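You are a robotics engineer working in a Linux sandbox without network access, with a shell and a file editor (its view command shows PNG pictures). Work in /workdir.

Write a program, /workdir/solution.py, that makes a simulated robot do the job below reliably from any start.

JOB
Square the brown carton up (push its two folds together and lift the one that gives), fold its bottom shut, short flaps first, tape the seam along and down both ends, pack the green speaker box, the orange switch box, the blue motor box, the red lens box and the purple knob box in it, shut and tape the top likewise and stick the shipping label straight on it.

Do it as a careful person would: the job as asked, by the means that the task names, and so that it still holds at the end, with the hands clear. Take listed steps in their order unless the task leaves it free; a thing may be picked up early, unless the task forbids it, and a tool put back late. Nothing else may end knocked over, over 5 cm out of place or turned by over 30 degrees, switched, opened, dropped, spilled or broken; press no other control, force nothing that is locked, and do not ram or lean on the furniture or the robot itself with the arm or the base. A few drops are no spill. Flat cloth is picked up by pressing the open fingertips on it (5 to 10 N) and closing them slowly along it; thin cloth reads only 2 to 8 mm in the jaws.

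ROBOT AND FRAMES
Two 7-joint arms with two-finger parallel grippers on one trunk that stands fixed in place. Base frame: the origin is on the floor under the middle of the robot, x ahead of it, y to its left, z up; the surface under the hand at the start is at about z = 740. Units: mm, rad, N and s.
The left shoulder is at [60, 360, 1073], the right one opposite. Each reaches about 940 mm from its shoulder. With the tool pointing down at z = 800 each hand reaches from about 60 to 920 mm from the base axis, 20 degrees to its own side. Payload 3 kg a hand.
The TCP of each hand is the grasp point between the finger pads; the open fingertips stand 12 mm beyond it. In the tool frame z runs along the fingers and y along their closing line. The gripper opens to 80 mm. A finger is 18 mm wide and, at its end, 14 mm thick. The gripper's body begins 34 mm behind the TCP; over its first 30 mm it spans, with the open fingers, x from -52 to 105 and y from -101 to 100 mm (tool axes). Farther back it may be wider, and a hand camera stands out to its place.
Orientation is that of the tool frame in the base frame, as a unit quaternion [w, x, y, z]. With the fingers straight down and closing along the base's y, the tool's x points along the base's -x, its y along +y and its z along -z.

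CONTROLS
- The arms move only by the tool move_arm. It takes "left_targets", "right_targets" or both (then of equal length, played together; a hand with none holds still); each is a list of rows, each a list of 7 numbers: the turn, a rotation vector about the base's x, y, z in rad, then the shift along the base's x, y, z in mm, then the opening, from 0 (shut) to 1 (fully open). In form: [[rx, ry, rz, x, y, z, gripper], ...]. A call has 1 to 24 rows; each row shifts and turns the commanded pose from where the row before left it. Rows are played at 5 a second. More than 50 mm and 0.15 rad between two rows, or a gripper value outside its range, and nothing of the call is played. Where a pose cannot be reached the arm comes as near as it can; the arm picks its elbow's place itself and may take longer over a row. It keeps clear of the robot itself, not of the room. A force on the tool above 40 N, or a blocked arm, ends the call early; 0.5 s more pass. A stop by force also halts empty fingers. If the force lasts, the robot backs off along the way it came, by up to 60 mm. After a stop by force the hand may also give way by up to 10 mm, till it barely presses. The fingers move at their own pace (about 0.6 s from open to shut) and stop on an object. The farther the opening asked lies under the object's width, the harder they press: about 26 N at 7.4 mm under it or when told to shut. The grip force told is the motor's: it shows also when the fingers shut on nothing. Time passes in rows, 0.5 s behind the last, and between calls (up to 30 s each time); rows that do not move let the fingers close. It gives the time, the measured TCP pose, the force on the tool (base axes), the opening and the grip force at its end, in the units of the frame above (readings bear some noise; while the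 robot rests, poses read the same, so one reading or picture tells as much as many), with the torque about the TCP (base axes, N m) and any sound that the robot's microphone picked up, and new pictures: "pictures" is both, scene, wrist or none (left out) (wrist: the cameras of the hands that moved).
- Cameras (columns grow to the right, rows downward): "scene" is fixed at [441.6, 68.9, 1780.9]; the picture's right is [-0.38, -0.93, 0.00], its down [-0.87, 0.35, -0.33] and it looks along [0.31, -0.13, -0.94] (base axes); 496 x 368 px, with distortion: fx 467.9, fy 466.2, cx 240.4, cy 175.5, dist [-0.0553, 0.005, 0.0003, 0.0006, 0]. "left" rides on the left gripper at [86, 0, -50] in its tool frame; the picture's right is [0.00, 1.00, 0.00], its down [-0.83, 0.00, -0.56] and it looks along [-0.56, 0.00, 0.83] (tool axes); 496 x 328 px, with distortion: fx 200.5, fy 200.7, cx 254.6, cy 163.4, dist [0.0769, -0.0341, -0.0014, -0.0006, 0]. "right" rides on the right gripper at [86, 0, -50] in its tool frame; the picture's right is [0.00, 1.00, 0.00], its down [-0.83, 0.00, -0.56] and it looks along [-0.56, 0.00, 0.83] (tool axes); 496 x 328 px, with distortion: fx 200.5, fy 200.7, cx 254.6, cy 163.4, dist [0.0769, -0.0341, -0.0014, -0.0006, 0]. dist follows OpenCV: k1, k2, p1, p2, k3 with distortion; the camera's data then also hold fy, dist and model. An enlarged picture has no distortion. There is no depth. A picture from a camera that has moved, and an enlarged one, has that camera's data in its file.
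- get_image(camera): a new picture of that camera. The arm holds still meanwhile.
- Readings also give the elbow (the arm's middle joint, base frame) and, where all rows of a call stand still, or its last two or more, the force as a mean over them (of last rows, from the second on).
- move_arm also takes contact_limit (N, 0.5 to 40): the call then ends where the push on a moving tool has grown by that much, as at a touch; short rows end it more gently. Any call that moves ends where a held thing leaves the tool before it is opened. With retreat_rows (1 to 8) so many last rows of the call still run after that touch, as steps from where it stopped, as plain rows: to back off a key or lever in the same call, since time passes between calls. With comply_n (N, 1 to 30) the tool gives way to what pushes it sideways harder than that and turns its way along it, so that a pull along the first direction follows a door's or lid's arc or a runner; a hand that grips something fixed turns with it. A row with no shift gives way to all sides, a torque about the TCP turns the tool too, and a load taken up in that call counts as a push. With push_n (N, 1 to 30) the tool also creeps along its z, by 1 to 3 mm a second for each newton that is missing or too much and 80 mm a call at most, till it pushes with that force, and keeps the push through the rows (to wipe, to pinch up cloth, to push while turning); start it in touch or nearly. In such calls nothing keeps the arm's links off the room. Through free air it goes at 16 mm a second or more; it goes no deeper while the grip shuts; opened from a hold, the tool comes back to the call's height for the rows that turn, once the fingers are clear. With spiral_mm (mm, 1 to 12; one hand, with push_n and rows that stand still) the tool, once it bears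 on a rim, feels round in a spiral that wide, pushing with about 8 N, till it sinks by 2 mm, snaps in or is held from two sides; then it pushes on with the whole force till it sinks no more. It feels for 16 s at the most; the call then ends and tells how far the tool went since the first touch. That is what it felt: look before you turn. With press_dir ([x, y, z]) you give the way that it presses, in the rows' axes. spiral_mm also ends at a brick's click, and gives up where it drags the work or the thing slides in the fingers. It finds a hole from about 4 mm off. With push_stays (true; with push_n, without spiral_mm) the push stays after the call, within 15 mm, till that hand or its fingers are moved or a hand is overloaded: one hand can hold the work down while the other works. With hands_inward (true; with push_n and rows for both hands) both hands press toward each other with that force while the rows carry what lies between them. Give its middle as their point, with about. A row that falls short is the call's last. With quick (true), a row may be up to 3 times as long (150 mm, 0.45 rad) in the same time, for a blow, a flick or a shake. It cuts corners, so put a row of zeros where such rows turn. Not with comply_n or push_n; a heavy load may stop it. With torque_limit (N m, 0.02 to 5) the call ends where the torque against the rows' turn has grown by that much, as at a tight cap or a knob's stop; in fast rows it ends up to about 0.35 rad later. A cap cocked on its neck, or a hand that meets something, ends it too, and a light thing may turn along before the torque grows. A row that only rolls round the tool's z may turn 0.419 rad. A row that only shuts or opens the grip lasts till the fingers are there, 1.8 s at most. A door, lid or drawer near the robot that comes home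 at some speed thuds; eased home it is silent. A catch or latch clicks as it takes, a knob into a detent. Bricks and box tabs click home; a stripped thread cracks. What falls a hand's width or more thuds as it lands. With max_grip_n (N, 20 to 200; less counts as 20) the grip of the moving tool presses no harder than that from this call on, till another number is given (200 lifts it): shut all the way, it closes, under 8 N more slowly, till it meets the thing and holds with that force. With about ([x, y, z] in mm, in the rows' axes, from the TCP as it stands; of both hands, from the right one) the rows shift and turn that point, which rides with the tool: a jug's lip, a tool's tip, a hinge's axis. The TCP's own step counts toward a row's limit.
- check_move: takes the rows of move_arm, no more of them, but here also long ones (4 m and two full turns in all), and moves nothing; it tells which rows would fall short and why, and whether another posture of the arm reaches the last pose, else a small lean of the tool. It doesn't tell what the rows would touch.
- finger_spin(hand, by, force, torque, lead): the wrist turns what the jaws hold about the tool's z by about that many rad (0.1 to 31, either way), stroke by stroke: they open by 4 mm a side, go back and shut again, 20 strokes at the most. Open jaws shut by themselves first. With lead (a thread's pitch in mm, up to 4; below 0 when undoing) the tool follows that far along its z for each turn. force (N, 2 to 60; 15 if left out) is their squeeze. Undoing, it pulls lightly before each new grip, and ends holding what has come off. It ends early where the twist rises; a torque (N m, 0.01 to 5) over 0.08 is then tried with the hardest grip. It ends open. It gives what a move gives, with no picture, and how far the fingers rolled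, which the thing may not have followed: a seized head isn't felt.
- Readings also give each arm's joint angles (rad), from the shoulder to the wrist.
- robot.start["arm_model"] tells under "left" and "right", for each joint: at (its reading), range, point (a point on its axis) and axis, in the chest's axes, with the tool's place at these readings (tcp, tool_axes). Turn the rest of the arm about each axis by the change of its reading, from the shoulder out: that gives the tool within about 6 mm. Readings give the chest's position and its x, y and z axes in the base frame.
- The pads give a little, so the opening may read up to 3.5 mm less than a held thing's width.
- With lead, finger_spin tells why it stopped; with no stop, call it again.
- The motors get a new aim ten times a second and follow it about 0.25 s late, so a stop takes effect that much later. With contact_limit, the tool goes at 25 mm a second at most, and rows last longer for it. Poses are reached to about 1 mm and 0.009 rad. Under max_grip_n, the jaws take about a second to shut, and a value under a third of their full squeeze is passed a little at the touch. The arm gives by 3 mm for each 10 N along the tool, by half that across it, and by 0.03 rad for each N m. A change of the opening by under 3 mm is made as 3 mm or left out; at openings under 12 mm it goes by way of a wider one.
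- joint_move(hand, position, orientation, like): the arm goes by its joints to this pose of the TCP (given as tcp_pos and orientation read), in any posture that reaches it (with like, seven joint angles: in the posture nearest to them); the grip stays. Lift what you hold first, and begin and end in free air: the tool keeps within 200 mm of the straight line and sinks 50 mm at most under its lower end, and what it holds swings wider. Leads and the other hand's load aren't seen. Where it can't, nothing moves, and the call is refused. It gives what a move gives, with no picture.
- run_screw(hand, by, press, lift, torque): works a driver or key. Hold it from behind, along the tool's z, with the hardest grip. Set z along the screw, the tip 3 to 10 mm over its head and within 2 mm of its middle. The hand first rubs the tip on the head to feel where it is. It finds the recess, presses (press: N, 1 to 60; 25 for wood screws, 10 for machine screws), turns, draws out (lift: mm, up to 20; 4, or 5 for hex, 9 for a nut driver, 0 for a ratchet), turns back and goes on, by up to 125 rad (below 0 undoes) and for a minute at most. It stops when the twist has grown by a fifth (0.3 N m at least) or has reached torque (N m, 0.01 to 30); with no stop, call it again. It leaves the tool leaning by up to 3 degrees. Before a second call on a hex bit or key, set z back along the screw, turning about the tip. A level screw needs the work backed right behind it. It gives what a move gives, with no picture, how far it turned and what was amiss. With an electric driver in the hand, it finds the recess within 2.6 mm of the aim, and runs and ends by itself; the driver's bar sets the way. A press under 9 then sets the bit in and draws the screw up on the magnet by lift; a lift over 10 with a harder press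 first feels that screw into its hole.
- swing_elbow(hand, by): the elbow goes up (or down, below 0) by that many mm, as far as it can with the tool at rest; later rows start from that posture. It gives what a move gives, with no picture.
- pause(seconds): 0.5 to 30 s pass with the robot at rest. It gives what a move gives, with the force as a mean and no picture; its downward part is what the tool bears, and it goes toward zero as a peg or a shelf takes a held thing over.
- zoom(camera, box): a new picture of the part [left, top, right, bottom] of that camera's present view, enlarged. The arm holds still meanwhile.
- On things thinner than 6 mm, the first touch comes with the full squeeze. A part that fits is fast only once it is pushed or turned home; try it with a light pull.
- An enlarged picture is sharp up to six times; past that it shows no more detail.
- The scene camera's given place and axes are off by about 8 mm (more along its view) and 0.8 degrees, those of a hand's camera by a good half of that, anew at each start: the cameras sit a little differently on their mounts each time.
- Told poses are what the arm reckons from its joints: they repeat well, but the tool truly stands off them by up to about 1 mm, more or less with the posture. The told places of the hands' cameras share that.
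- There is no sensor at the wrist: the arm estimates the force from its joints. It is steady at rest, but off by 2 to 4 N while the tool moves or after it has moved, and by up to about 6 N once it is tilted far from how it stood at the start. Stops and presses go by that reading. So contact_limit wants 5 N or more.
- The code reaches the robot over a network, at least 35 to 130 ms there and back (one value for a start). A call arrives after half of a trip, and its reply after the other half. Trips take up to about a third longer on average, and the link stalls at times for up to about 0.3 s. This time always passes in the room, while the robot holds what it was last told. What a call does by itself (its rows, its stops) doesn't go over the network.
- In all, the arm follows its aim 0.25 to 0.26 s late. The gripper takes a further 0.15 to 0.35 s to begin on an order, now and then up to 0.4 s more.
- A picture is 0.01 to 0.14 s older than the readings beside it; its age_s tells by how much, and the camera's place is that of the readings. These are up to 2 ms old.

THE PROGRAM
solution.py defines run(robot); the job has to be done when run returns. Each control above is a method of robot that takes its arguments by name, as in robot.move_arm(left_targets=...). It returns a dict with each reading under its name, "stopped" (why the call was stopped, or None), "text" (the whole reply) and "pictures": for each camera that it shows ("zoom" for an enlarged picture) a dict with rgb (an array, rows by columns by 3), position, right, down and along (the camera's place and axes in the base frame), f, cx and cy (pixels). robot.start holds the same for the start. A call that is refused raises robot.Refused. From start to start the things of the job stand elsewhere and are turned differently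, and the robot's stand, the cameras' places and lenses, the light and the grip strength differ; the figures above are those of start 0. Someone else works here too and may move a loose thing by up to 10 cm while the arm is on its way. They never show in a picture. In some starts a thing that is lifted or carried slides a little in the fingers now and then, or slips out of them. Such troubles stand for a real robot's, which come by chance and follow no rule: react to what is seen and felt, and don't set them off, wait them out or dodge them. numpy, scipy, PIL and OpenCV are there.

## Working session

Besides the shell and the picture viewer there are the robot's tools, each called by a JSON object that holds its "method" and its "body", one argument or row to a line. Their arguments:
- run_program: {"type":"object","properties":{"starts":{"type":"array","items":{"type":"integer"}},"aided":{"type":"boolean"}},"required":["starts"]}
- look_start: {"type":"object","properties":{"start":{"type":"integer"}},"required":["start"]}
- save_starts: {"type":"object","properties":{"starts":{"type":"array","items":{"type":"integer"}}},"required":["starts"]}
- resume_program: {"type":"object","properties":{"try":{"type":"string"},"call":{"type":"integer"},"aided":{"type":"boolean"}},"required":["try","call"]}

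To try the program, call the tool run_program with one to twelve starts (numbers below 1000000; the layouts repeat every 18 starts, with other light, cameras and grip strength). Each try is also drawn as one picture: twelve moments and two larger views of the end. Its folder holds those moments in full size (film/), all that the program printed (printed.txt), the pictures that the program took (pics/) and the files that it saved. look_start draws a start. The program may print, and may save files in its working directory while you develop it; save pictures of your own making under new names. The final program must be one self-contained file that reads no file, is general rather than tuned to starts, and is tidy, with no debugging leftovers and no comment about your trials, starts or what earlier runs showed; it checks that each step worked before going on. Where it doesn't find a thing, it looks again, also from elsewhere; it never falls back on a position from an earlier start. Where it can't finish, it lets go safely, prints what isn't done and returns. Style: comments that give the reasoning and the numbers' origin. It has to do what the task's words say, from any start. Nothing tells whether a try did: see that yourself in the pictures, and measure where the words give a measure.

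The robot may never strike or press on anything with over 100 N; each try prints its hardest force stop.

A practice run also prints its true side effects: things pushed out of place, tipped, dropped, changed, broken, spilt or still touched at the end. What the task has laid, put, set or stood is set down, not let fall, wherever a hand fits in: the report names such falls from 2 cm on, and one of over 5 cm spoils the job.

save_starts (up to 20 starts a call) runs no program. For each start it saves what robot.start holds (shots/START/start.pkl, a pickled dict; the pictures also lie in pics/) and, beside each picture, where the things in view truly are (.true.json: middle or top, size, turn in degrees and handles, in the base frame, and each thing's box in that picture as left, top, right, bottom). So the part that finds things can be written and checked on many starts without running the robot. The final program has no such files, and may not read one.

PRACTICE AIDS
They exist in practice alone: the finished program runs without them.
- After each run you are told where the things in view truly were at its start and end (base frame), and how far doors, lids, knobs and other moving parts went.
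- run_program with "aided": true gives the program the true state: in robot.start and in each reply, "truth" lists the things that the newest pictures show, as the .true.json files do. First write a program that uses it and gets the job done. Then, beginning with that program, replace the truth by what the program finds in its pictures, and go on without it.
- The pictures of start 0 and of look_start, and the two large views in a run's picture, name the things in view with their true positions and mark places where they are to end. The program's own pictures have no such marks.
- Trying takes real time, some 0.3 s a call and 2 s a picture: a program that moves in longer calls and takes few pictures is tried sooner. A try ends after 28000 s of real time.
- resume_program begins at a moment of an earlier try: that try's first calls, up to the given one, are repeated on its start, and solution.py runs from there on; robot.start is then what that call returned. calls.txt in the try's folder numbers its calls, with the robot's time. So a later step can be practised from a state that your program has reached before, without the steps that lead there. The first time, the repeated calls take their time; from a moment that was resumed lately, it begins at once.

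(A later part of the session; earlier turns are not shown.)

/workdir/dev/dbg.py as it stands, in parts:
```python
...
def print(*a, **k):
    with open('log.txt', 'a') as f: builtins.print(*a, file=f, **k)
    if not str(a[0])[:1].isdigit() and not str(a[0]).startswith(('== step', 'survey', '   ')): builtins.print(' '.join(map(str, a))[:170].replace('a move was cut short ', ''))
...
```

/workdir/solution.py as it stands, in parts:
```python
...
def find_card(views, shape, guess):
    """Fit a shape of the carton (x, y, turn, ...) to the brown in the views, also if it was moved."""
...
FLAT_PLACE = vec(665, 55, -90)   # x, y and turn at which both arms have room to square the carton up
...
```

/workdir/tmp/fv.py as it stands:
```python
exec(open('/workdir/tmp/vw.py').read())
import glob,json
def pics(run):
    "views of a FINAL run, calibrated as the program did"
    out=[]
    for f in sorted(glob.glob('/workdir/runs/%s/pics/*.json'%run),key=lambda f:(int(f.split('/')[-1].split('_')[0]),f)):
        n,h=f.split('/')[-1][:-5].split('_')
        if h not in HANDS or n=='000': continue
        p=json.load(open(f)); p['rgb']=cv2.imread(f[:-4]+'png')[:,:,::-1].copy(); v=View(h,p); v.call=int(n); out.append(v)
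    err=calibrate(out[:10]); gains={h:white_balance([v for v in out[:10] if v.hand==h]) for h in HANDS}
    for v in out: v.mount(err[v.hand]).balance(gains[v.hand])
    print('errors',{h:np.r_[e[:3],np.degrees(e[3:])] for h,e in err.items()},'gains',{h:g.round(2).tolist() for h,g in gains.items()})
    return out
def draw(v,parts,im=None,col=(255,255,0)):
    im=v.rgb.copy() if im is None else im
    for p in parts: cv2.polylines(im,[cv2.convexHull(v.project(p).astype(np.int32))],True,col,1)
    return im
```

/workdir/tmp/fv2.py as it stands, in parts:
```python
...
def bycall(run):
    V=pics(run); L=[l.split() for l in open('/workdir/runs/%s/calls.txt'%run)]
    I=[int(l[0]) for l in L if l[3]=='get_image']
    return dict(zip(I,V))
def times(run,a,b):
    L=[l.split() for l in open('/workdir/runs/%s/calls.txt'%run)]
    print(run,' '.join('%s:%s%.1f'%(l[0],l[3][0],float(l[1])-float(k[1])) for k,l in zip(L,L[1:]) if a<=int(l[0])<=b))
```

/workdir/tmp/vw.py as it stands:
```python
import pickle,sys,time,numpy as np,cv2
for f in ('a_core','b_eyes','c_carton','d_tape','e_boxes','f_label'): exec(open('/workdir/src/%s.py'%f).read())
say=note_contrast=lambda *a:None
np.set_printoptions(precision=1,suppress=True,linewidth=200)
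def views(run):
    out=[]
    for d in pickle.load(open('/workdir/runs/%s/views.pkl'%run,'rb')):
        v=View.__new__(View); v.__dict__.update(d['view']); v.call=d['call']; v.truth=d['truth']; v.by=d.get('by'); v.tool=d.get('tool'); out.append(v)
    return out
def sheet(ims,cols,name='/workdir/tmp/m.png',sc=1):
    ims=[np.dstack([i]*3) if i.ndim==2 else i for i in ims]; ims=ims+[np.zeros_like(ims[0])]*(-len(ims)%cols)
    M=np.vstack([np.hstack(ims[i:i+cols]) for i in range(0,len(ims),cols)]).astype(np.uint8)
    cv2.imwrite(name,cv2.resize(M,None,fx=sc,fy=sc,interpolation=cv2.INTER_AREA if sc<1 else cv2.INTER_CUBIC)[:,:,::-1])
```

```bash
cd /workdir && cmp solution.py tmp/final_093.py && echo same; wc solution.py; R=($(ls runs | grep ^093_)); echo ${R[@]}; python3 tmp/ver2.py ${R[@]:0:6} && cp tmp/m.png tmp/m93a.png; python3 tmp/ver2.py ${R[@]:6:6} && cp tmp/m.png tmp/m93b.png; cat tmp/ver2.py tmp/ver3.py
```

```text
same
 2034 12984 99831 solution.py
093_start10008 093_start10009 093_start10010 093_start10013 093_start10016 093_start10017 093_start10018 093_start10020 093_start10021 093_start10022 093_start10024 093_start10025
import sys,glob,json,numpy as np,cv2
def load(run):
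    out=[]
    for f in sorted(glob.glob('/workdir/runs/%s/pics/*.json'%run),key=lambda f:(int(f.split('/')[-1].split('_')[0]),f)):
        n,h=f.split('/')[-1][:-5].split('_')
        if h not in('left','right'): continue
        p=json.load(open(f)); p['file']=f[:-4]+'png'; p['n']=int(n); p['h']=h; out.append(p)
    return out
def crop(p,c,half,out=(210,150)):
    im=cv2.imread(p['file']); ax=np.column_stack([p[k] for k in('right','down','along')])
    s=(np.array(c)-p['position'])@ax; u=np.array([p['cx'],p['cy']])+p['f']*s[:2]/s[2]; r=half*p['f']/s[2]
    M=np.array([[out[0]/2/r,0,out[0]/2-u[0]*out[0]/2/r],[0,out[0]/2/r,out[1]/2-u[1]*out[0]/2/r]])
    return cv2.warpAffine(im,M,out,flags=cv2.INTER_CUBIC)
rows=[]
for run in sys.argv[1:]:
    P=load(run)
    d=np.array([np.cos(np.radians(100))*np.sin(np.radians(50)),np.sin(np.radians(100))*np.sin(np.radians(50)),-np.cos(np.radians(50))])
    T=[i for i,p in enumerate(P) if p['h']=='right' and np.dot(p['along'],d)>0.999]
    c=np.array(P[T[-1]]['position'])+d*300+np.array([np.cos(np.radians(115)),np.sin(np.radians(115)),0])*70; c[2]=820
    L=[i for i,p in enumerate(P) if p['h']=='left' and i>T[1] and np.hypot(p['position'][0]-c[0],p['position'][1]-c[1])<150 and p['along'][2]<-0.9]
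    lastin=L[-1]; bot=[i for i in T if i<L[0]]
    ims=[crop(P[bot[-1]+1],c,150),crop(P[bot[-1]+2],c,150),crop(P[lastin],c-[0,0,30],170),crop(P[T[-1]+1],c,150),crop(P[T[-1]+2],c,150),crop(P[-2],c,150)]
    r=np.hstack(ims); cv2.putText(r,run.split('start')[1]+' n%d'%len(T),(2,14),0,0.5,(0,255,255),1); rows.append(r)
cv2.imwrite('/workdir/tmp/m.png',np.vstack(rows))
src=open('/workdir/tmp/ver2.py').read().split('rows=[]')[0]; exec(src)
rows=[]
for run in sys.argv[1:]:
    P=load(run)
    d=np.array([np.cos(np.radians(100))*np.sin(np.radians(50)),np.sin(np.radians(100))*np.sin(np.radians(50)),-np.cos(np.radians(50))])
    T=[i for i,p in enumerate(P) if p['h']=='right' and np.dot(p['along'],d)>0.999]
    ims=[]
    for i in T[:5]:
        c=np.array(P[i]['position'])+d*300-np.array([np.cos(np.radians(115)),np.sin(np.radians(115)),0])*43-[0,0,25]
        im=crop(P[i],c,85,(128,140)).astype(float); ims.append(np.clip(im*130/im.mean(),0,255).astype(np.uint8))
    ims+=[ims[0]*0]*(5-len(ims))
    r=np.hstack(ims); cv2.putText(r,run.split('start')[1],(2,14),0,0.5,(0,255,255),1); rows.append(r)
rows+=[rows[0]*0]*(len(rows)%2)
cv2.imwrite('/workdir/tmp/m.png',np.vstack([np.hstack(rows[i:i+2]) for i in range(0,len(rows),2)]))
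```

View /workdir/tmp/m93a.png

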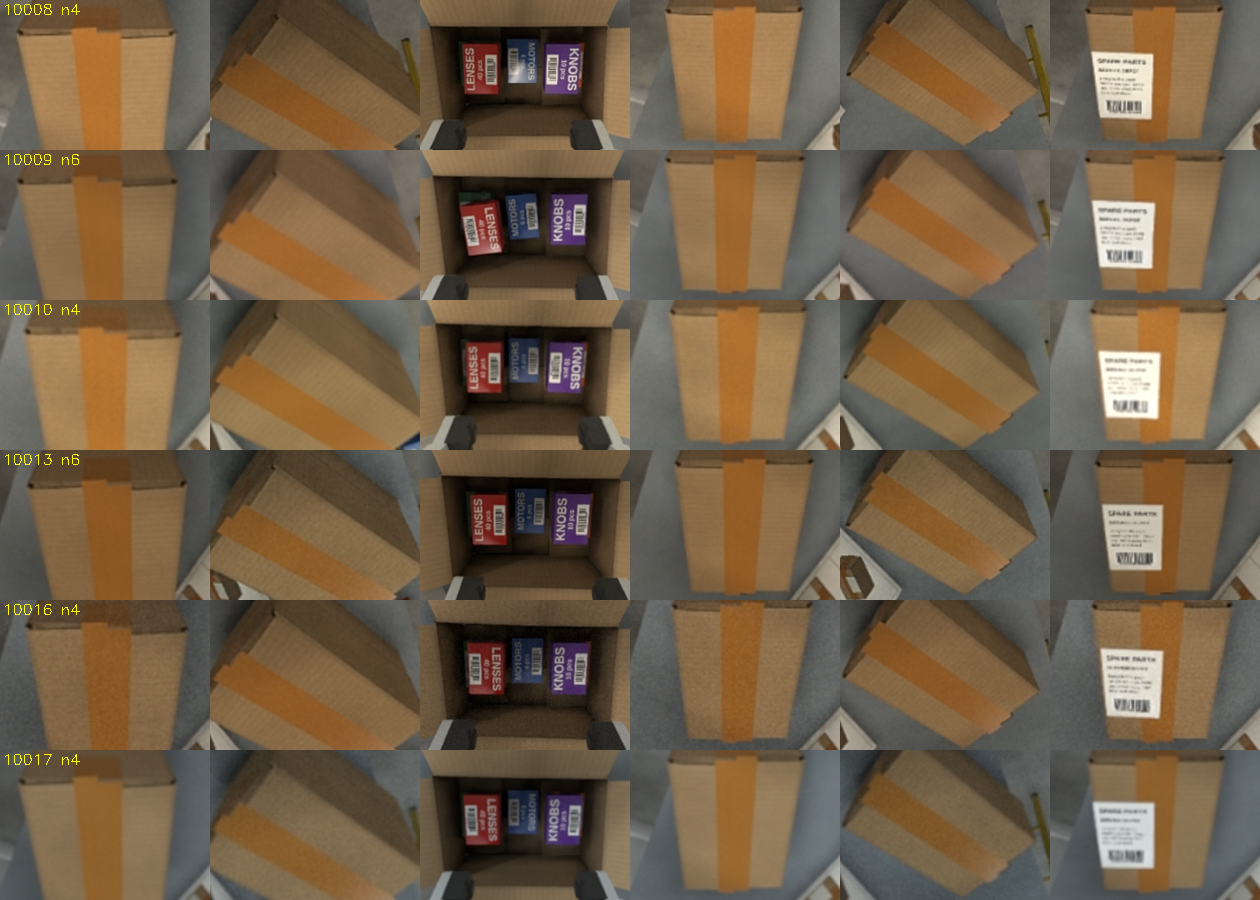

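View /workdir/tmp/m93b.png

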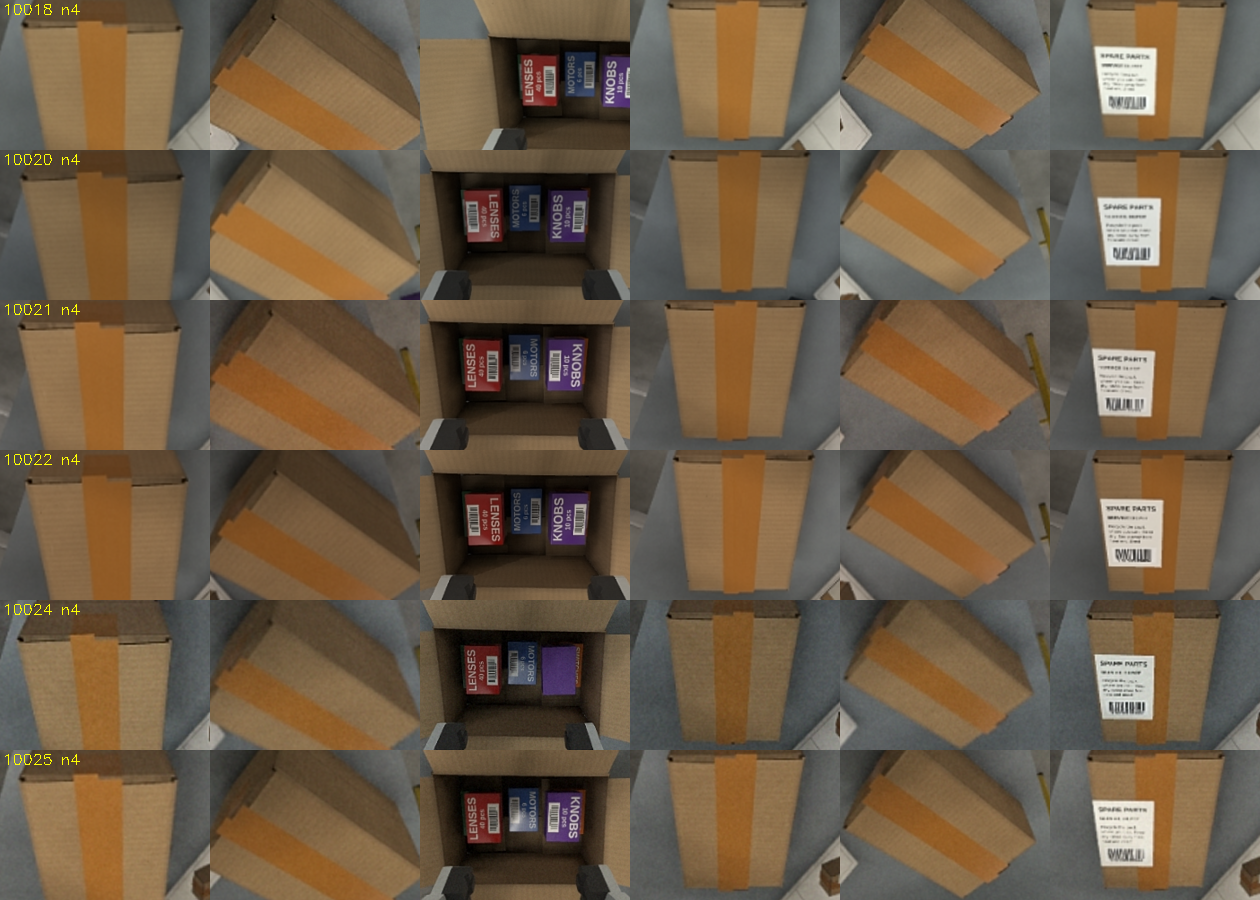

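```bash
cd /workdir && R=($(ls runs | grep ^093_)); python3 tmp/ver3.py ${R[@]}; ls runs/093_start10024; cat runs/093_start10024/printed.txt | tail -40; cat tmp/fv2.py
```

```text
calls.txt
film
film.png
pics
printed.txt
solution.py
Drawing back: a move was cut short (stopped in row 2 (left hand): the held thing left the tool; the commanded pose is now the measured one)
exec(open('/workdir/tmp/fv.py').read())
def bycall(run):
    V=pics(run); L=[l.split() for l in open('/workdir/runs/%s/calls.txt'%run)]
    I=[int(l[0]) for l in L if l[3]=='get_image']
    return dict(zip(I,V))
def times(run,a,b):
    L=[l.split() for l in open('/workdir/runs/%s/calls.txt'%run)]
    print(run,' '.join('%s:%s%.1f'%(l[0],l[3][0],float(l[1])-float(k[1])) for k,l in zip(L,L[1:]) if a<=int(l[0])<=b))
```

View /workdir/tmp/m.png

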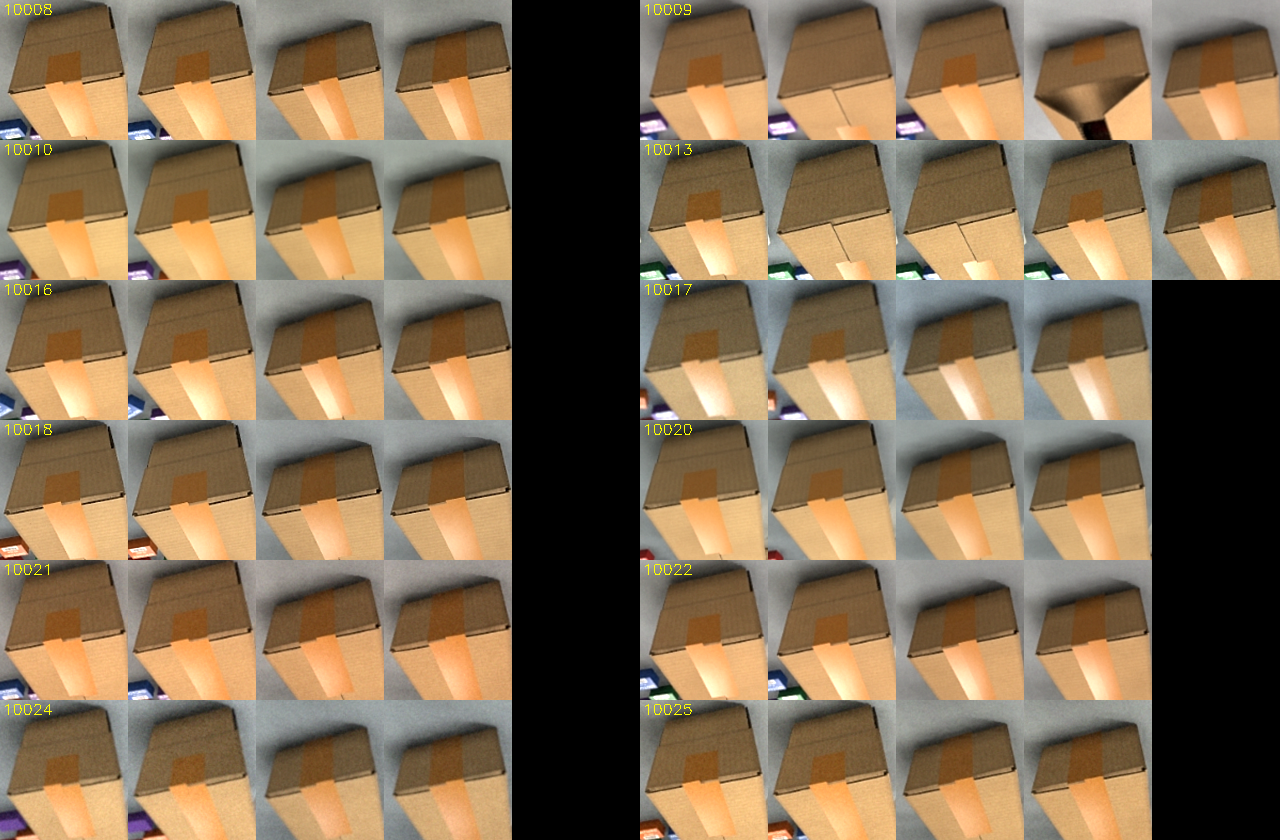

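View /workdir/runs/093_start10024/film.png

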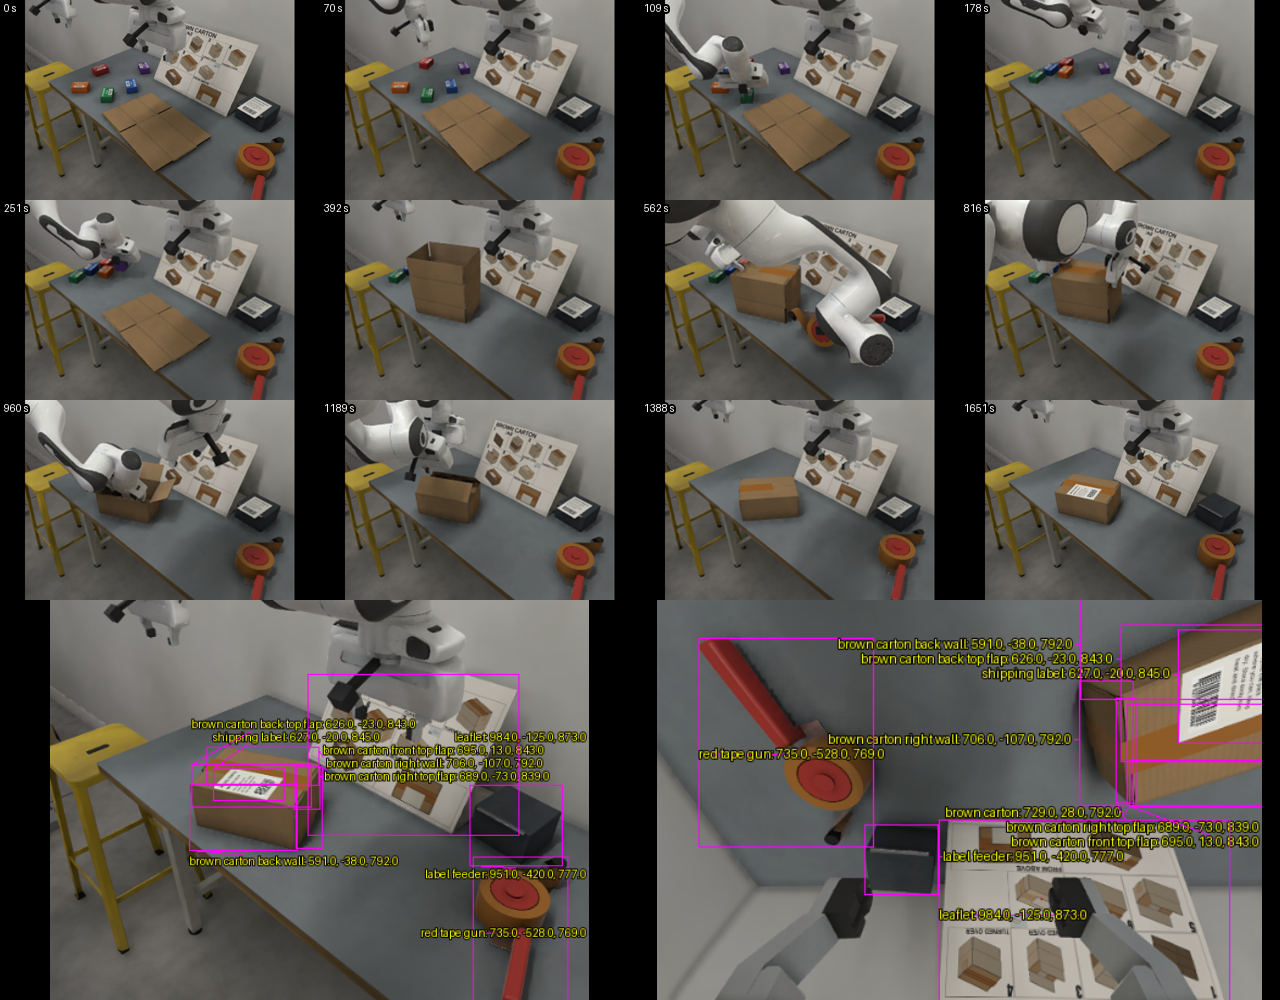

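```bash
cd /workdir && grep -n -i "stop\|left the\|force" runs/093_start10024/calls.txt | head -20; head -5 runs/093_start10024/calls.txt; wc -l runs/093_start100{22,24,25}/calls.txt; cat runs/093_start10025/printed.txt runs/093_start10022/printed.txt
```

```text
1 1.4 s joint_move
2 3.0 s joint_move
3 3.8 s move_arm
4 3.8 s get_image
5 3.9 s get_image
  817 runs/093_start10022/calls.txt
  888 runs/093_start10024/calls.txt
  896 runs/093_start10025/calls.txt
 2601 total
Drawing back: a move was cut short (stopped in row 9 (right hand): the force on the tool passed its limit at 40 N (the readings are from after the stop); the commanded pose is now the measured one)
```

```bash
cd /workdir && grep -n "def " solution.py | awk -F: '{printf "%s:%s; ",$1,$2}' | sed 's/def //g' | cut -c1-6000; echo; grep -n "def slide_flat" -A70 solution.py
```

```text
34:vec(*values); 38:level(point, z=0); 43:unit(v); 47:sind(deg); 51:cosd(deg); 55:heading(deg); 60:bearing_of(v); 64:wrap(deg, period=360); 69:turn(axis, deg); 73:tool(along, camera_side); 80:upright(camera_side, pitch=0); 86:placed(point, axes, part, grip=None); 91:wrist_from_shoulder(hand, point, axes); 96:within_span(hand, point, axes); 102:both(pose, *stops); 112:    __init__(self, robot); 122:    call(self, control, **arguments); 129:    note(self, reply); 135:    position(self, hand); 138:    axes(self, hand); 142:    force(self, hand); 145:    width(self, hand); 148:    holds(self, hand, least); 152:    move(self, left=None, right=None, step=45, swing=0.14, may_stop=False, **options); 179:    went_through(self, reply, hands, may_stop=False); 189:    one(self, hand, *way, **options); 192:    shift(self, hand, by, grip=None, **options); 195:    set_grip(self, hand, grip); 199:    rest(self, seconds=0.5); 202:    posture(self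, hand, point, axes, joints, may_stop=False); 222:    rise(self, hand, height, grip=None); 230:    home(self, *hands); 241:    draw_back(self); 261:looking(target, bearing, tilt, distance); 270:    __init__(self, hand, picture); 282:    mount(self, error); 288:    balance(self, gains); 292:    project(self, points); 296:    rays(self, pixels); 299:    on_level(self, pixels, z); 305:white_balance(views); 319:calibrate(views); 334:    misses(errors); 358:coloured(view, colour); 365:blobs(mask, smallest=25); 372:filled(view, shapes); 379:silhouette(view, corners); 383:in_sight(view, corners); 389:share_of(mask, view, corners); 395:depth_map(mask); 401:sample(image, pixels); 405:outline(view, parts); 421:fit(views, masks, shape, guess, scales=(6, 2, 1)); 430:        misses(values); 442:block(xs, ys, zs); 447:posed(parts, x, y, yaw); 451:best_fit(views, masks, shape, guesses, enough=0.85); 461:best_of(fits); 466:middle_of(view, blob, z); 474:    __init__(self, arms); 479:    view(self, hand); 483:    survey(self); 485:        pose(hand, x, y, z, bearing, tilt, distance); 502:    overview(self, point, bearing, tilt); 508:    search(self, hand, finder, near, name, good=0.8); 543:    __init__(self, centre, seam, foot, flaps=SHUT); 547:    at(self, along, far, up); 551:    short_flap(self, hand); 555:    long_flap(self, hand); 559:    parts(self); 569:on_flap(hinge, out, angle, radius, off); 574:find_card(views, shape, guess); 576:    on_table(point); 590:flat_shape(numbers); 598:lying_shape(far_end); 600:    shape(numbers); 607:standing_shape(foot); 617:slide_flat(arms, flat); 621:    pose(hand, part, up); 632:square_up(arms, flat); 640:    at(u, up); 643:    stopper(inward, up=1.8, swing=0, lean=2); 648:    lifter(angle, shift=0, less=0, squeeze=0); 654:    press(*stops); 668: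    raised(hand, angle, more=0); 691:pinch_card(arms); 698:stand_up(arms, lying, foot, spot); 704:    pose(angle, lift, grip, back=0); 719:carry_by_flap(arms, carton, spot); 721:    pose(part, lift, grip); 732:turn_carton(arms, carton, first, last, spot); 738:    pose(hand, part, gap, height); 751:tip_over(arms, carton); 755:    pose(hand, angle, gap); 762:    above(hand, pitch, far, up); 766:    aside(hand, away, up); 777:spread_flaps(arms, carton); 780:    pose(hand, pair, angle, up=0, inside=False); 795:pull_aside(arms, carton, way); 799:    pose(gap, up); 809:rising(angle); 815:fold_short_flaps(arms, carton, deepest); 818:    pose(hand, angle, up=0, away=0); 831:fold_long_flaps(arms, carton, empty); 835:    hold_shorts(up); 838:    pose(hand, angle, up=0, away=0); 864:on_seam(carton, up); 870:hold_seam(arms, carton); 882:release_seam(arms, carton); 898:disc(centre, radius, heights); 906:gun_frame(yaw, dip=0, roll=0); 911:gun_shape(numbers); 916:find_gun(view); 925:carrying(point, *angles); 930:gun_grasp(gun, up=0, twist=0); 934:within_reach(gun); 942:turn_elbow_in(arms); 949:take_gun(arms, eyes, gun); 968:carry_gun(arms, *way, **options); 973:low_way(gun, carton); 980:carried_low(gun, carton); 984:roll_way(carton); 989:lay_gun_down(arms, gun, carton, *way); 1000:lay_strip(arms, eyes, gun, carton); 1005:    roller(point, dip); 1011:    wall(depth, gap); 1014:    seam(along, gap); 1017:    check_grip(); 1023:    press(pose, where, first, normal); 1067:find_fallen_gun(views); 1072:    shape(numbers); 1075:    cover(numbers); 1095:lies_near(fallen, place, mm, deg); 1101:over_gun(arms, point, camera); 1109:close_on_gun(arms, point, axes, grip, least, most); 1118:retake_gun(arms, fallen); 1127:topple_gun(arms, fallen, place); 1144:    pose(part, lean, up); 1156:slide_gun(arms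, fallen, way, label); 1163:    clear_of_label(along); 1178:turn_gun(arms, fallen, place); 1185:    pose(part, angle, lean=0, up=0); 1202:bare_spots(views, carton); 1206:    contrast(view, along, up); 1234:box_shape(numbers, size=BOX_SIZE); 1239:find_box(view, colour, size=BOX_SIZE); 1255:find_box_any_way_up(view, colour); 1261:still_there(view, colour, box); 1270:is_packed(view, colour, carton); 1277:is_bare(view, carton, along, width); 1284:camera_side(place, line); 1290:box_grasp(box, up=0); 1295:likely_grasps(box); 1300:box_reach(box); 1305:under_flaps(box, carton, spare); 1313:nuisance(box, carton); 1319:overlap(one, size, other, other_size); 1325:crowds(box, other); 1331:sliding_hand(box, way); 1343:way_to_room(box, others, carton); 1346:    cost(way); 1367:parking_moves(boxes, carton); 1395:over_box(arms, box); 1401:drag(arms, axes, first, press, *way); 1403:    pose(up); 1413:slide_box(arms, box, way); 1421:lay_box_flat(arms, box, height); 1429:grasp_box(arms, eyes, colour, box); 1446:set_box_down(arms, *places); 1459:in_carton(carton, place, height=None); 1466:put_in(arms, carton, place); 1476:widen_gap(arms, carton); 1498:label_shape(numbers, z=LABEL_LEVEL); 1502:find_label(view, z=LABEL_LEVEL); 1518:label_axes(ahead, pitch); 1523:take_label(arms, label); 1531:    pose(angle, grip, back=0, up=0); 1544:press_label(arms, carton, alongs, lean=10, grip=0.4); 1546:    pose(along, up); 1557:stick_label(arms, carton); 1559:   

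617:def slide_flat(arms, flat):
618-    """Press on the flat carton's walls with both hands and slide it to its place.
619-    Each hand bears on it 40 mm from a fold with some 12 N; the pads grip card better than the table does.
620-    The walls gape by 2 degrees, so the card lies 3 mm higher under the right hand."""
621-    def pose(hand, part, up):
622-        x, y, yaw = flat + (FLAT_PLACE - flat) * part
623-        point = vec(x, y, TABLE + 2 * BOARD + 3 * (hand == "right") + up) + heading(yaw) * (75 - 145 * SIDE[hand])
624-        return placed(point, upright(heading(yaw - 90), -14), vec(5, 0, 12), 0)
625-
626-    arms.move(**both(pose, (0, 140), (0, 15)))
627-    arms.move(**both(pose, (0, -3)), step=6)
628-    arms.move(**both(pose, *[(part, -3) for part in np.linspace(0, 1, 18)]), step=8)
629-    arms.move(**both(pose, (1, 15), (1, 140)))
630-
631-
632-def square_up(arms, flat):
633-    """Push the two folds together, lift the right one and bend the walls on past square.
634-    The right fold swings about the far edge of the wall on the table, with the short wall as its radius.
635-    The fingers touch the folds only: pressed anywhere else, the walls stay shut. Angles are the short wall's."""
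636-    right = heading(flat[2])
637-    ahead = np.cross(EZ, right)
638-    down = upright(-ahead)
639-
640-    def at(u, up):
641-        return level(flat, TABLE + up) + right * u
642-
643-    def stopper(inward, up=1.8, swing=0, lean=2):
644-        # The corner of the shut left fingertips, on the left fold.
645-        axes = turn(ahead, -lean) @ turn(EZ, -swing) @ down
646-        return placed(at(inward - HALF_LONG, up) + ahead * 9, axes, vec(-9, -14, 12), 0)
647-
648-    def lifter(angle, shift=0, less=0, squeeze=0):
649-        # The edge of the shut right fingertips, on the arc of the fold that rises.
650-        fold = (2 * HALF_WIDE - less) * vec(cosd(angle), sind(angle))
651-        fold -= unit(fold + (2 * HALF_LONG, 0)) * squeeze
652-        return placed(at(HALF_LONG + shift + fold[0], 4.5 + fold[1]), turn(ahead, 10) @ down, vec(0, 14, 12), 0)
653-
654-    def press(*stops):
655-        # Each hand is aimed squeeze mm into the card: 2 N for each.
656-        arms.move(left=[stopper(squeeze, swing=swing, lean=2 * (swing == 0)) for _, squeeze, swing in stops],
657-                  right=[lifter(angle, squeeze=squeeze) for angle, squeeze, _ in stops])
658-
659-    arms.move(left=[stopper(-20, 100), stopper(-8, 7), stopper(-2)],
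660-              right=[(lifter(2, 30)[0] + EZ * 90, lifter(2)[1], 0), lifter(4, 8), lifter(2, 2)])
661-    press((2, 7, 0), (2, 7, 0))
662-    press(*[(angle, 9, 0) for angle in (3, 4, 6, 8, 11, 14, 17, 20, 24)])
663-    press((24, 3.5, 0), (24, 3.5, 0))
664-    # The left hand's body would meet the rising wall: it turns its narrow side to it, later leans away.
665-    press(*[(24, 3.5, swing) for swing in np.linspace(7.5, 90, 12)])
666-    press(*[(angle, 3, 90) for angle in range(28, 49, 4)])
667-
668-    def raised(hand, angle, more=0):
669-        # The hands near each other as the carton opens, so it slides 140 mm to the right, where the right arm has room.
670-        shift = np.interp(angle, (48, 52, 72), (0, 50, 140))
671-        if hand == "right":
672-            return lifter(angle, shift, np.interp(angle, (48, 70), (3, 1)) + more)
673-        lean = max(0, angle - 49)
674-        up = max(2.3 + 20 * sind(lean), 106 * sind(lean) - 61 * cosd(lean) + 5)   # the camera clears the table
675-        inward = shift + 220 - np.sqrt(220 ** 2 - up ** 2) + np.interp(angle, (48, 90), (2.5, -1.5))
676-        return stopper(inward, up, 90, lean)
677-
678-    arms.move(**both(raised, *[(angle,) for angle in (49, 50, 51, *range(52, 85, 4))]), step=15)
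679-    arms.move(**both(raised, (88, 2), (92, 2), (95, 2), (95, 4), (95, 4)), step=15)
680-    # The left hand eases off first: let go at once, the walls would spring back and shoot the carton away.
681-    point = arms.aim["left"][0]
682-    arms.one("left", *[(point - right * away + EZ * up, None)
683-                       for away, up in ((4, -2), (8, -3), (8, -3), (15, 5), (60, 70), (120, 220))])
684-    # The creases spring back by about 48 degrees, so the walls go on to 135 and stay there while the creases set.
685-    arms.one("right", *[raised("right", angle, 3) for angle in np.linspace(98, 135, 12)])
686-    arms.rest(20)
687-    arms.one("right", *[raised("right", angle, 1 if angle > 100 else -1) for angle in np.linspace(132, 75, 18)])
```

```bash
cd /workdir && cat tmp/fv.py | head -40; python3 - <<'E'
exec(open('/workdir/tmp/fv2.py').read())
times('093_start10025',100,260)
E
```

```text
exec(open('/workdir/tmp/vw.py').read())
import glob,json
def pics(run):
    "views of a FINAL run, calibrated as the program did"
    out=[]
    for f in sorted(glob.glob('/workdir/runs/%s/pics/*.json'%run),key=lambda f:(int(f.split('/')[-1].split('_')[0]),f)):
        n,h=f.split('/')[-1][:-5].split('_')
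        if h not in HANDS or n=='000': continue
        p=json.load(open(f)); p['rgb']=cv2.imread(f[:-4]+'png')[:,:,::-1].copy(); v=View(h,p); v.call=int(n); out.append(v)
    err=calibrate(out[:10]); gains={h:white_balance([v for v in out[:10] if v.hand==h]) for h in HANDS}
    for v in out: v.mount(err[v.hand]).balance(gains[v.hand])
    print('errors',{h:np.r_[e[:3],np.degrees(e[3:])] for h,e in err.items()},'gains',{h:g.round(2).tolist() for h,g in gains.items()})
    return out
def draw(v,parts,im=None,col=(255,255,0)):
    im=v.rgb.copy() if im is None else im
    for p in parts: cv2.polylines(im,[cv2.convexHull(v.project(p).astype(np.int32))],True,col,1)
    return im
093_start10025 100:m2.7 101:g0.1 102:g0.1 103:m3.9 104:j0.8 105:m3.6 106:j0.8 107:m3.3 108:m1.3 109:m5.4 110:m2.3 111:m1.6 112:m1.6 113:m1.6 114:m1.4 115:m1.7 116:j1.1 117:m2.4 118:j0.8 119:m1.6 120:j0.8 121:m1.6 122:j0.8 123:m3.2 124:g0.1 125:g0.1 126:m3.0 127:j0.9 128:m2.6 129:j0.8 130:m2.8 131:m1.2 132:m4.2 133:m2.2 134:m1.2 135:m2.4 136:j0.8 137:m1.2 138:m2.5 139:j1.0 140:m2.4 141:g0.1 142:g0.1 143:m2.9 144:j0.8 145:m2.6 146:j0.9 147:m3.1 148:m1.2 149:m4.2 150:m1.6 151:m1.2 152:m2.4 153:j0.9 154:m1.2 155:m2.4 156:j0.9 157:m2.4 158:g0.1 159:g0.1 160:m2.9 161:j0.8 162:m2.8 163:j0.8 164:m2.6 165:m1.2 166:m4.2 167:m1.4 168:m1.3 169:m2.5 170:j0.8 171:m1.3 172:m2.4 173:j0.9 174:m2.4 175:g0.1 176:g0.1 177:m2.9 178:j0.8 179:m2.8 180:j0.8 181:m2.6 182:m1.0 183:m2.4 184:m1.0 185:m3.0 186:m1.8 187:m4.0 188:m1.6 189:m2.6 190:m3.0 191:p20.6 192:m4.2 193:m1.4 194:m4.4 195:j2.2 196:m1.8 197:j0.8 198:m2.4 199:g0.1 200:g0.1 201:m3.3 202:j0.8 203:m3.8 204:m1.6 205:m3.9 206:m1.4 207:m2.1 208:m1.0 209:m3.0 210:j1.1 211:m1.4 212:j0.8 213:m2.5 214:g0.1 215:g0.1 216:m6.3 217:m1.2 218:p12.6 219:m1.8 220:m4.8 221:j0.9 222:m2.2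 223:j0.9 224:m2.4 225:g0.1 226:g0.1 227:m6.0 228:m2.8 229:m1.6 230:p10.6 231:m1.8 232:m5.1 233:j0.9 234:m3.5 235:j0.8 236:m2.4 237:g0.1 238:g0.1 239:m4.5 240:j0.8 241:m4.5 242:m2.2 243:g0.0 244:m3.2 245:j0.8 246:m2.8 247:j3.0 248:m2.2 249:g0.0 250:m1.7 251:m2.0 252:m1.8 253:m1.4 254:g0.1 255:m5.5 256:m3.1 257:g0.2 258:m1.8 259:m1.0 260:m1.0
```

```bash
cd /workdir && sed -n 108,258p solution.py; grep -n "slide_flat" -B25 -A30 solution.py | sed -n 60,150p
```

```text
class Arms:
    """Moves both hands through waypoints (position, axes, opening) and keeps the readings."""

    def __init__(self, robot):
        self.robot = robot
        self.reading = robot.start
        self.sounds = ""
        self.aim = {}
        self.grip = {}
        for hand in HANDS:
            self.grip[hand] = min(1.0, self.width(hand) / 80)
            self.aim[hand] = (self.position(hand), self.axes(hand))

    def call(self, control, **arguments):
        try:
            reply = getattr(self.robot, control)(**arguments)
        except self.robot.Refused as refusal:
            raise Trouble("the robot refused: %s" % refusal)
        return self.note(reply)

    def note(self, reply):
        if "left_tcp_pos" in reply:
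            self.reading = reply
        self.sounds += "".join(line for line in reply["text"].split("\n") if line.startswith("heard"))
        return reply

    def position(self, hand):
        return vec(*self.reading[hand + "_tcp_pos"])

    def axes(self, hand):
        w, x, y, z = self.reading[hand + "_orientation"]
        return Rotation.from_quat([x, y, z, w]).as_matrix()

    def force(self, hand):
        return vec(*(self.reading.get(hand + "_mean force") or self.reading[hand + "_contact_force"]))

    def width(self, hand):
        return self.reading[hand + "_grip_width"]

    def holds(self, hand, least):
        """Whether the jaws are shut on something at least that thick."""
        return self.grip[hand] == 0 and self.width(hand) > least

    def move(self, left=None, right=None, step=45, swing=0.14, may_stop=False, **options):
        """Play waypoints, both hands in step. None in a waypoint keeps what was.
        step (mm) and swing (rad) are the most for one row of 0.2 s; the robot allows 50 and 0.15, and 24 rows a call.
        Returns False if a touch or the arm's reach ended the move, where that is allowed."""
        ways = {hand: way for hand, way in zip(HANDS, (left, right)) if way}
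        rows = {hand: [] for hand in ways}
        for k in range(max(map(len, ways.values()))):
            legs = {}
            for hand, way in ways.items():
                point, axes, grip = (tuple(way[k]) + (None,))[:3] if k < len(way) else (None,) * 3
                old_point, old_axes = self.aim[hand]
                point = old_point if point is None else point
                axes = old_axes if axes is None else axes
                if grip is not None:
                    self.grip[hand] = grip
                legs[hand] = np.r_[Rotation.from_matrix(axes @ old_axes.T).as_rotvec(), point - old_point]
                self.aim[hand] = (point, axes)
            count = max(1, *(int(np.ceil(max(np.linalg.norm(leg[:3]) / swing, np.linalg.norm(leg[3:]) / step)))
                             for leg in legs.values()))
            for hand, leg in legs.items():
                rows[hand] += [(leg / count).tolist() + [float(self.grip[hand])]] * count
        for first in range(0, len(rows[hand]), 24):
            targets = {hand + "_targets": rows[hand][first:first + 24] for hand in rows}
            if not self.went_through(self.call("move_arm", pictures="none", **targets, **options), ways, may_stop):
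                return False
        return True

    def went_through(self, reply, hands, may_stop=False):
        """Whether a move ran to its end. If not, the next one begins where the hands truly are."""
        if not reply["stopped"] and "out of reach" not in reply["text"]:
            return True
        for hand in hands:
            self.aim[hand] = (self.position(hand), self.axes(hand))
        if not may_stop:
            raise Trouble("a move was cut short (%s)" % (reply["stopped"] or "out of reach"))
        return False

    def one(self, hand, *way, **options):
        return self.move(**{hand: way}, **options)

    def shift(self, hand, by, grip=None, **options):
        return self.one(hand, (self.aim[hand][0] + by, None, grip), **options)

    def set_grip(self, hand, grip):
        """Two more rows at rest give the fingers their 0.6 s."""
        self.one(hand, (None, None, grip), (None, None), (None, None))

    def rest(self, seconds=0.5):
        self.call("pause", seconds=seconds)

    def posture(self, hand, point, axes, joints, may_stop=False):
        """Go by the joints into a known posture: the elbow drifts in straight moves.
        A great change that is refused, as the hand would dip on the way, is made in thirds."""
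        x, y, z, w = Rotation.from_matrix(axes).as_quat().tolist()
        first = vec(*self.reading[hand + "_joint angles"])
        for parts in ((1,), (0.33, 0.67, 1)):
            try:
                for part in parts:
                    reply = self.robot.joint_move(hand=hand, position=point.tolist(), orientation=[w, x, y, z],
                                                  like=(first + (joints - first) * part).tolist())
                    self.aim[hand] = (point, axes)
                    if not self.went_through(self.note(reply), [hand], may_stop):
                        return False
                return True
            except self.robot.Refused:
                continue
        if not may_stop:
            raise Trouble("the %s arm finds no way" % hand)
        return False

    def rise(self, hand, height, grip=None):
        """Go up to a height, if the hand is not above it already."""
        point, axes = self.aim[hand]
        if point[2] < height - 1:
            self.one(hand, (within_span(hand, level(point, height), axes), axes), may_stop=True)
        if grip not in (None, self.grip[hand]):
            self.one(hand, (None, None, grip))

    def home(self, *hands):
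        """Raise the hands, unwind their wrists and bring them to the robot's sides, elbows up."""
        for hand in hands:
            self.rise(hand, 1000)
            point, axes = self.aim[hand]
            place = vec(670, 300 * SIDE[hand], 1060)
            roll = np.degrees(self.reading[hand + "_joint angles"][6] - HOME_JOINTS[6]) * SIDE[hand]
            self.one(hand, *[(point + (place - point) * part, axes @ turn(EZ, roll * part)) for part in (0.33, 0.67, 1)],
                     (place, upright(-EX)), may_stop=True)
            self.posture(hand, place, upright(-EX), HOME_JOINTS, may_stop=True)

    def draw_back(self):
        """Set down what is held, take the hands out along their fingers and bring them home.
        Boxes and the gun are over 15 mm thick and card over 1.5 mm; the label stays in the jaws."""
        for hand in HANDS:
            if self.holds(hand, 15):
                self.one(hand, (level(self.aim[hand][0], TABLE + 30), None), step=10, contact_limit=10, may_stop=True)
            if self.holds(hand, 1.5):
                self.set_grip(hand, min(1.0, (self.width(hand) + 16) / 80))
            if self.aim[hand][0][2] < 1000:
                self.shift(hand, self.aim[hand][1][:, 2] * -50 + EZ * 10, step=12, may_stop=True)
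        for hand in HANDS:
            self.rise(hand, 1000)
        # The hand that is further over on its own side makes way for the other.
        self.home(*sorted(HANDS, key=lambda hand: -SIDE[hand] * self.aim[hand][0][1]))

# ---------------------------------------------------------------- seeing

CAMERA, CAMERA_LEAN = vec(86, 0, -50), 34.2   # a hand camera's place on the tool, and its lean toward the fingers
1765-            if is_bare(view, self.carton, 0, 30):
1766-                self.attempt(lambda: widen_gap(arms, self.carton))
1767-                self.look_in()
1768-            return True
1769-
1770-        self.must(packed, put, "the %s box could not be packed" % colour, 8)
1771-        del self.boxes[colour]
1772-
1773-    def pack(self):
1774-        self.arms.home("right")
1775-        tried = list(TOP_PLACES)   # so a bare place on the floor has two tries before a box goes on top
1776-        for colour in BOXES:
1777-            self.pack_box(colour, tried)
1778-        self.see_flaps(self.carton.flaps)
1779-
1780-    # ---- the carton
1781-
1782-    def square(self):
1783-        def act():
1784-            for slides_left in (3, 2, 1, 0):
1785-                self.arms.home(*HANDS)
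1786-                if np.all(abs(self.flat - FLAT_PLACE) < (12, 12, 4)) or not slides_left:
1787-                    return square_up(self.arms, self.flat)
1788:                slide_flat(self.arms, self.flat)
1789-                self.flat = self.see((flat_shape, FLAT_PLACE))[1]
1790-
1791-        def squared():
1792-            case, found = self.see((lying_shape(OPEN_END), np.r_[FLAT_PLACE[:2] - (0, 143), 0, 0]), (flat_shape, self.flat))
1793-            if case:
1794-                self.flat = found
1795-            else:
1796-                self.lying = found
1797-            return not case and abs(found[3]) < 12
1798-
1799-        self.flat = self.see((flat_shape, self.flat))[1]
1800-        self.must(squared, act, "the carton could not be squared up")
1801-
1802-    def stand(self, foot):
1803-        """Stand the lying carton on its far end, which reaches foot mm from the walls' middle."""
1804-        def act():
1805-            self.arms.home("right")
1806-            if self.lying is None:
1807-                carry_by_flap(self.arms, self.carton, self.spot)
1808-            else:
1809-                stand_up(self.arms, self.lying, foot, self.spot)
1810-
1811-        def stood():
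1812-            self.carton = Carton(self.spot, SEAM, foot)
1813-            case, found = self.see(self.standing(STANDING), (lying_shape(foot), lain))
1814-            self.lying = found if case else None
1815-            if not case:
1816-                self.stands(found)
1817-            return not case and not self.off_the_spot()
1818-
```

```bash
cd /workdir && grep -n "FLAT_PLACE =" -B3 -A3 solution.py; sed -n 586,616p solution.py; python3 - <<'E'
exec(open('/workdir/tmp/fv2.py').read())
B=bycall('093_start10025')
ims=[]
for a in (101,124,141,158,175):
    vs=[B[a],B[a+1]]
    try:
        r=find_card(vs,flat_shape,FLAT_PLACE)
    except Exception as e: r=e
    print(a,r)
    ims.append(np.vstack([v.rgb for v in vs]))
im=np.hstack(ims); im=cv2.resize(im,None,fx=0.55,fy=0.55,interpolation=cv2.INTER_AREA)
cv2.imwrite('/workdir/tmp/m.png',im[:,:,::-1])
E
```

```text
611-
612-# ---------------------------------------------------------------- the carton: handling it
613-
614:FLAT_PLACE = vec(665, 55, -90)   # x, y and turn at which both arms have room to square the carton up
615-
616-
617-def slide_flat(arms, flat):
    found, share = best_fit(views, masks, shape, guesses, 0.7)
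    return (found, share) if share and on_table(found) else (guess, 0.0)


def flat_shape(numbers):
    """The flat carton about the middle of the long wall that lies on the table; its x points to the right.
    Its folds lie a long and a short wall apart, at x = -110 and 260, and its upper layer gapes by 2 degrees."""
    return posed([block((-107, 107), (-OPEN_END, OPEN_END), (TABLE, TABLE + 4)),
                  block((-107, 257), (5 - OPEN_END, OPEN_END - 5), (TABLE + 4, TABLE + 7)),
                  block((43, 257), (-OPEN_END, OPEN_END), (TABLE + 9, TABLE + 12.5))], *numbers)


def lying_shape(far_end):
    """The carton on a long wall, an open end toward the robot; the last number is its lean to the left."""
    def shape(numbers):
        tube = block((-OPEN_END + 2, far_end), OUTER_LENGTH, OUTER_WIDTH)
        tube = tube @ vec(EX, EY, EY * sind(numbers[3]) + EZ * cosd(numbers[3]))
        return posed([tube + EZ * (TABLE - tube[:, 2].min())], *numbers[:3])
    return shape


def standing_shape(foot):
    """The standing carton: x, y, the seam's bearing and the angles of the four upper flaps."""
    return lambda numbers: Carton(numbers, numbers[2], foot, np.clip(numbers[3:], -110, 95)).parts()


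# ---------------------------------------------------------------- the carton: handling it

FLAT_PLACE = vec(665, 55, -90)   # x, y and turn at which both arms have room to square the carton up


errors {'left': array([-1.3,  1.5, -4.3,  0.1,  0.6,  0.4]), 'right': array([ 4.5,  2.5, -2.7,  0.2, -0.1,  0. ])} gains {'left': [1.0, 0.97, 0.99], 'right': [1.02, 0.99, 1.02]}
101 (array([ 693.9, -177.7,  -97.8]), 0.8590604026845637)
124 (array([678.2, -27.5, -91.8]), 0.878731343283582)
141 (array([668.9,  30.8, -90.1]), 0.8588039867109635)
158 (array([668. ,  35.2, -89.9]), 0.8635607321131448)
175 (array([666.9,  39.2, -89.6]), 0.8564273789649416)
```

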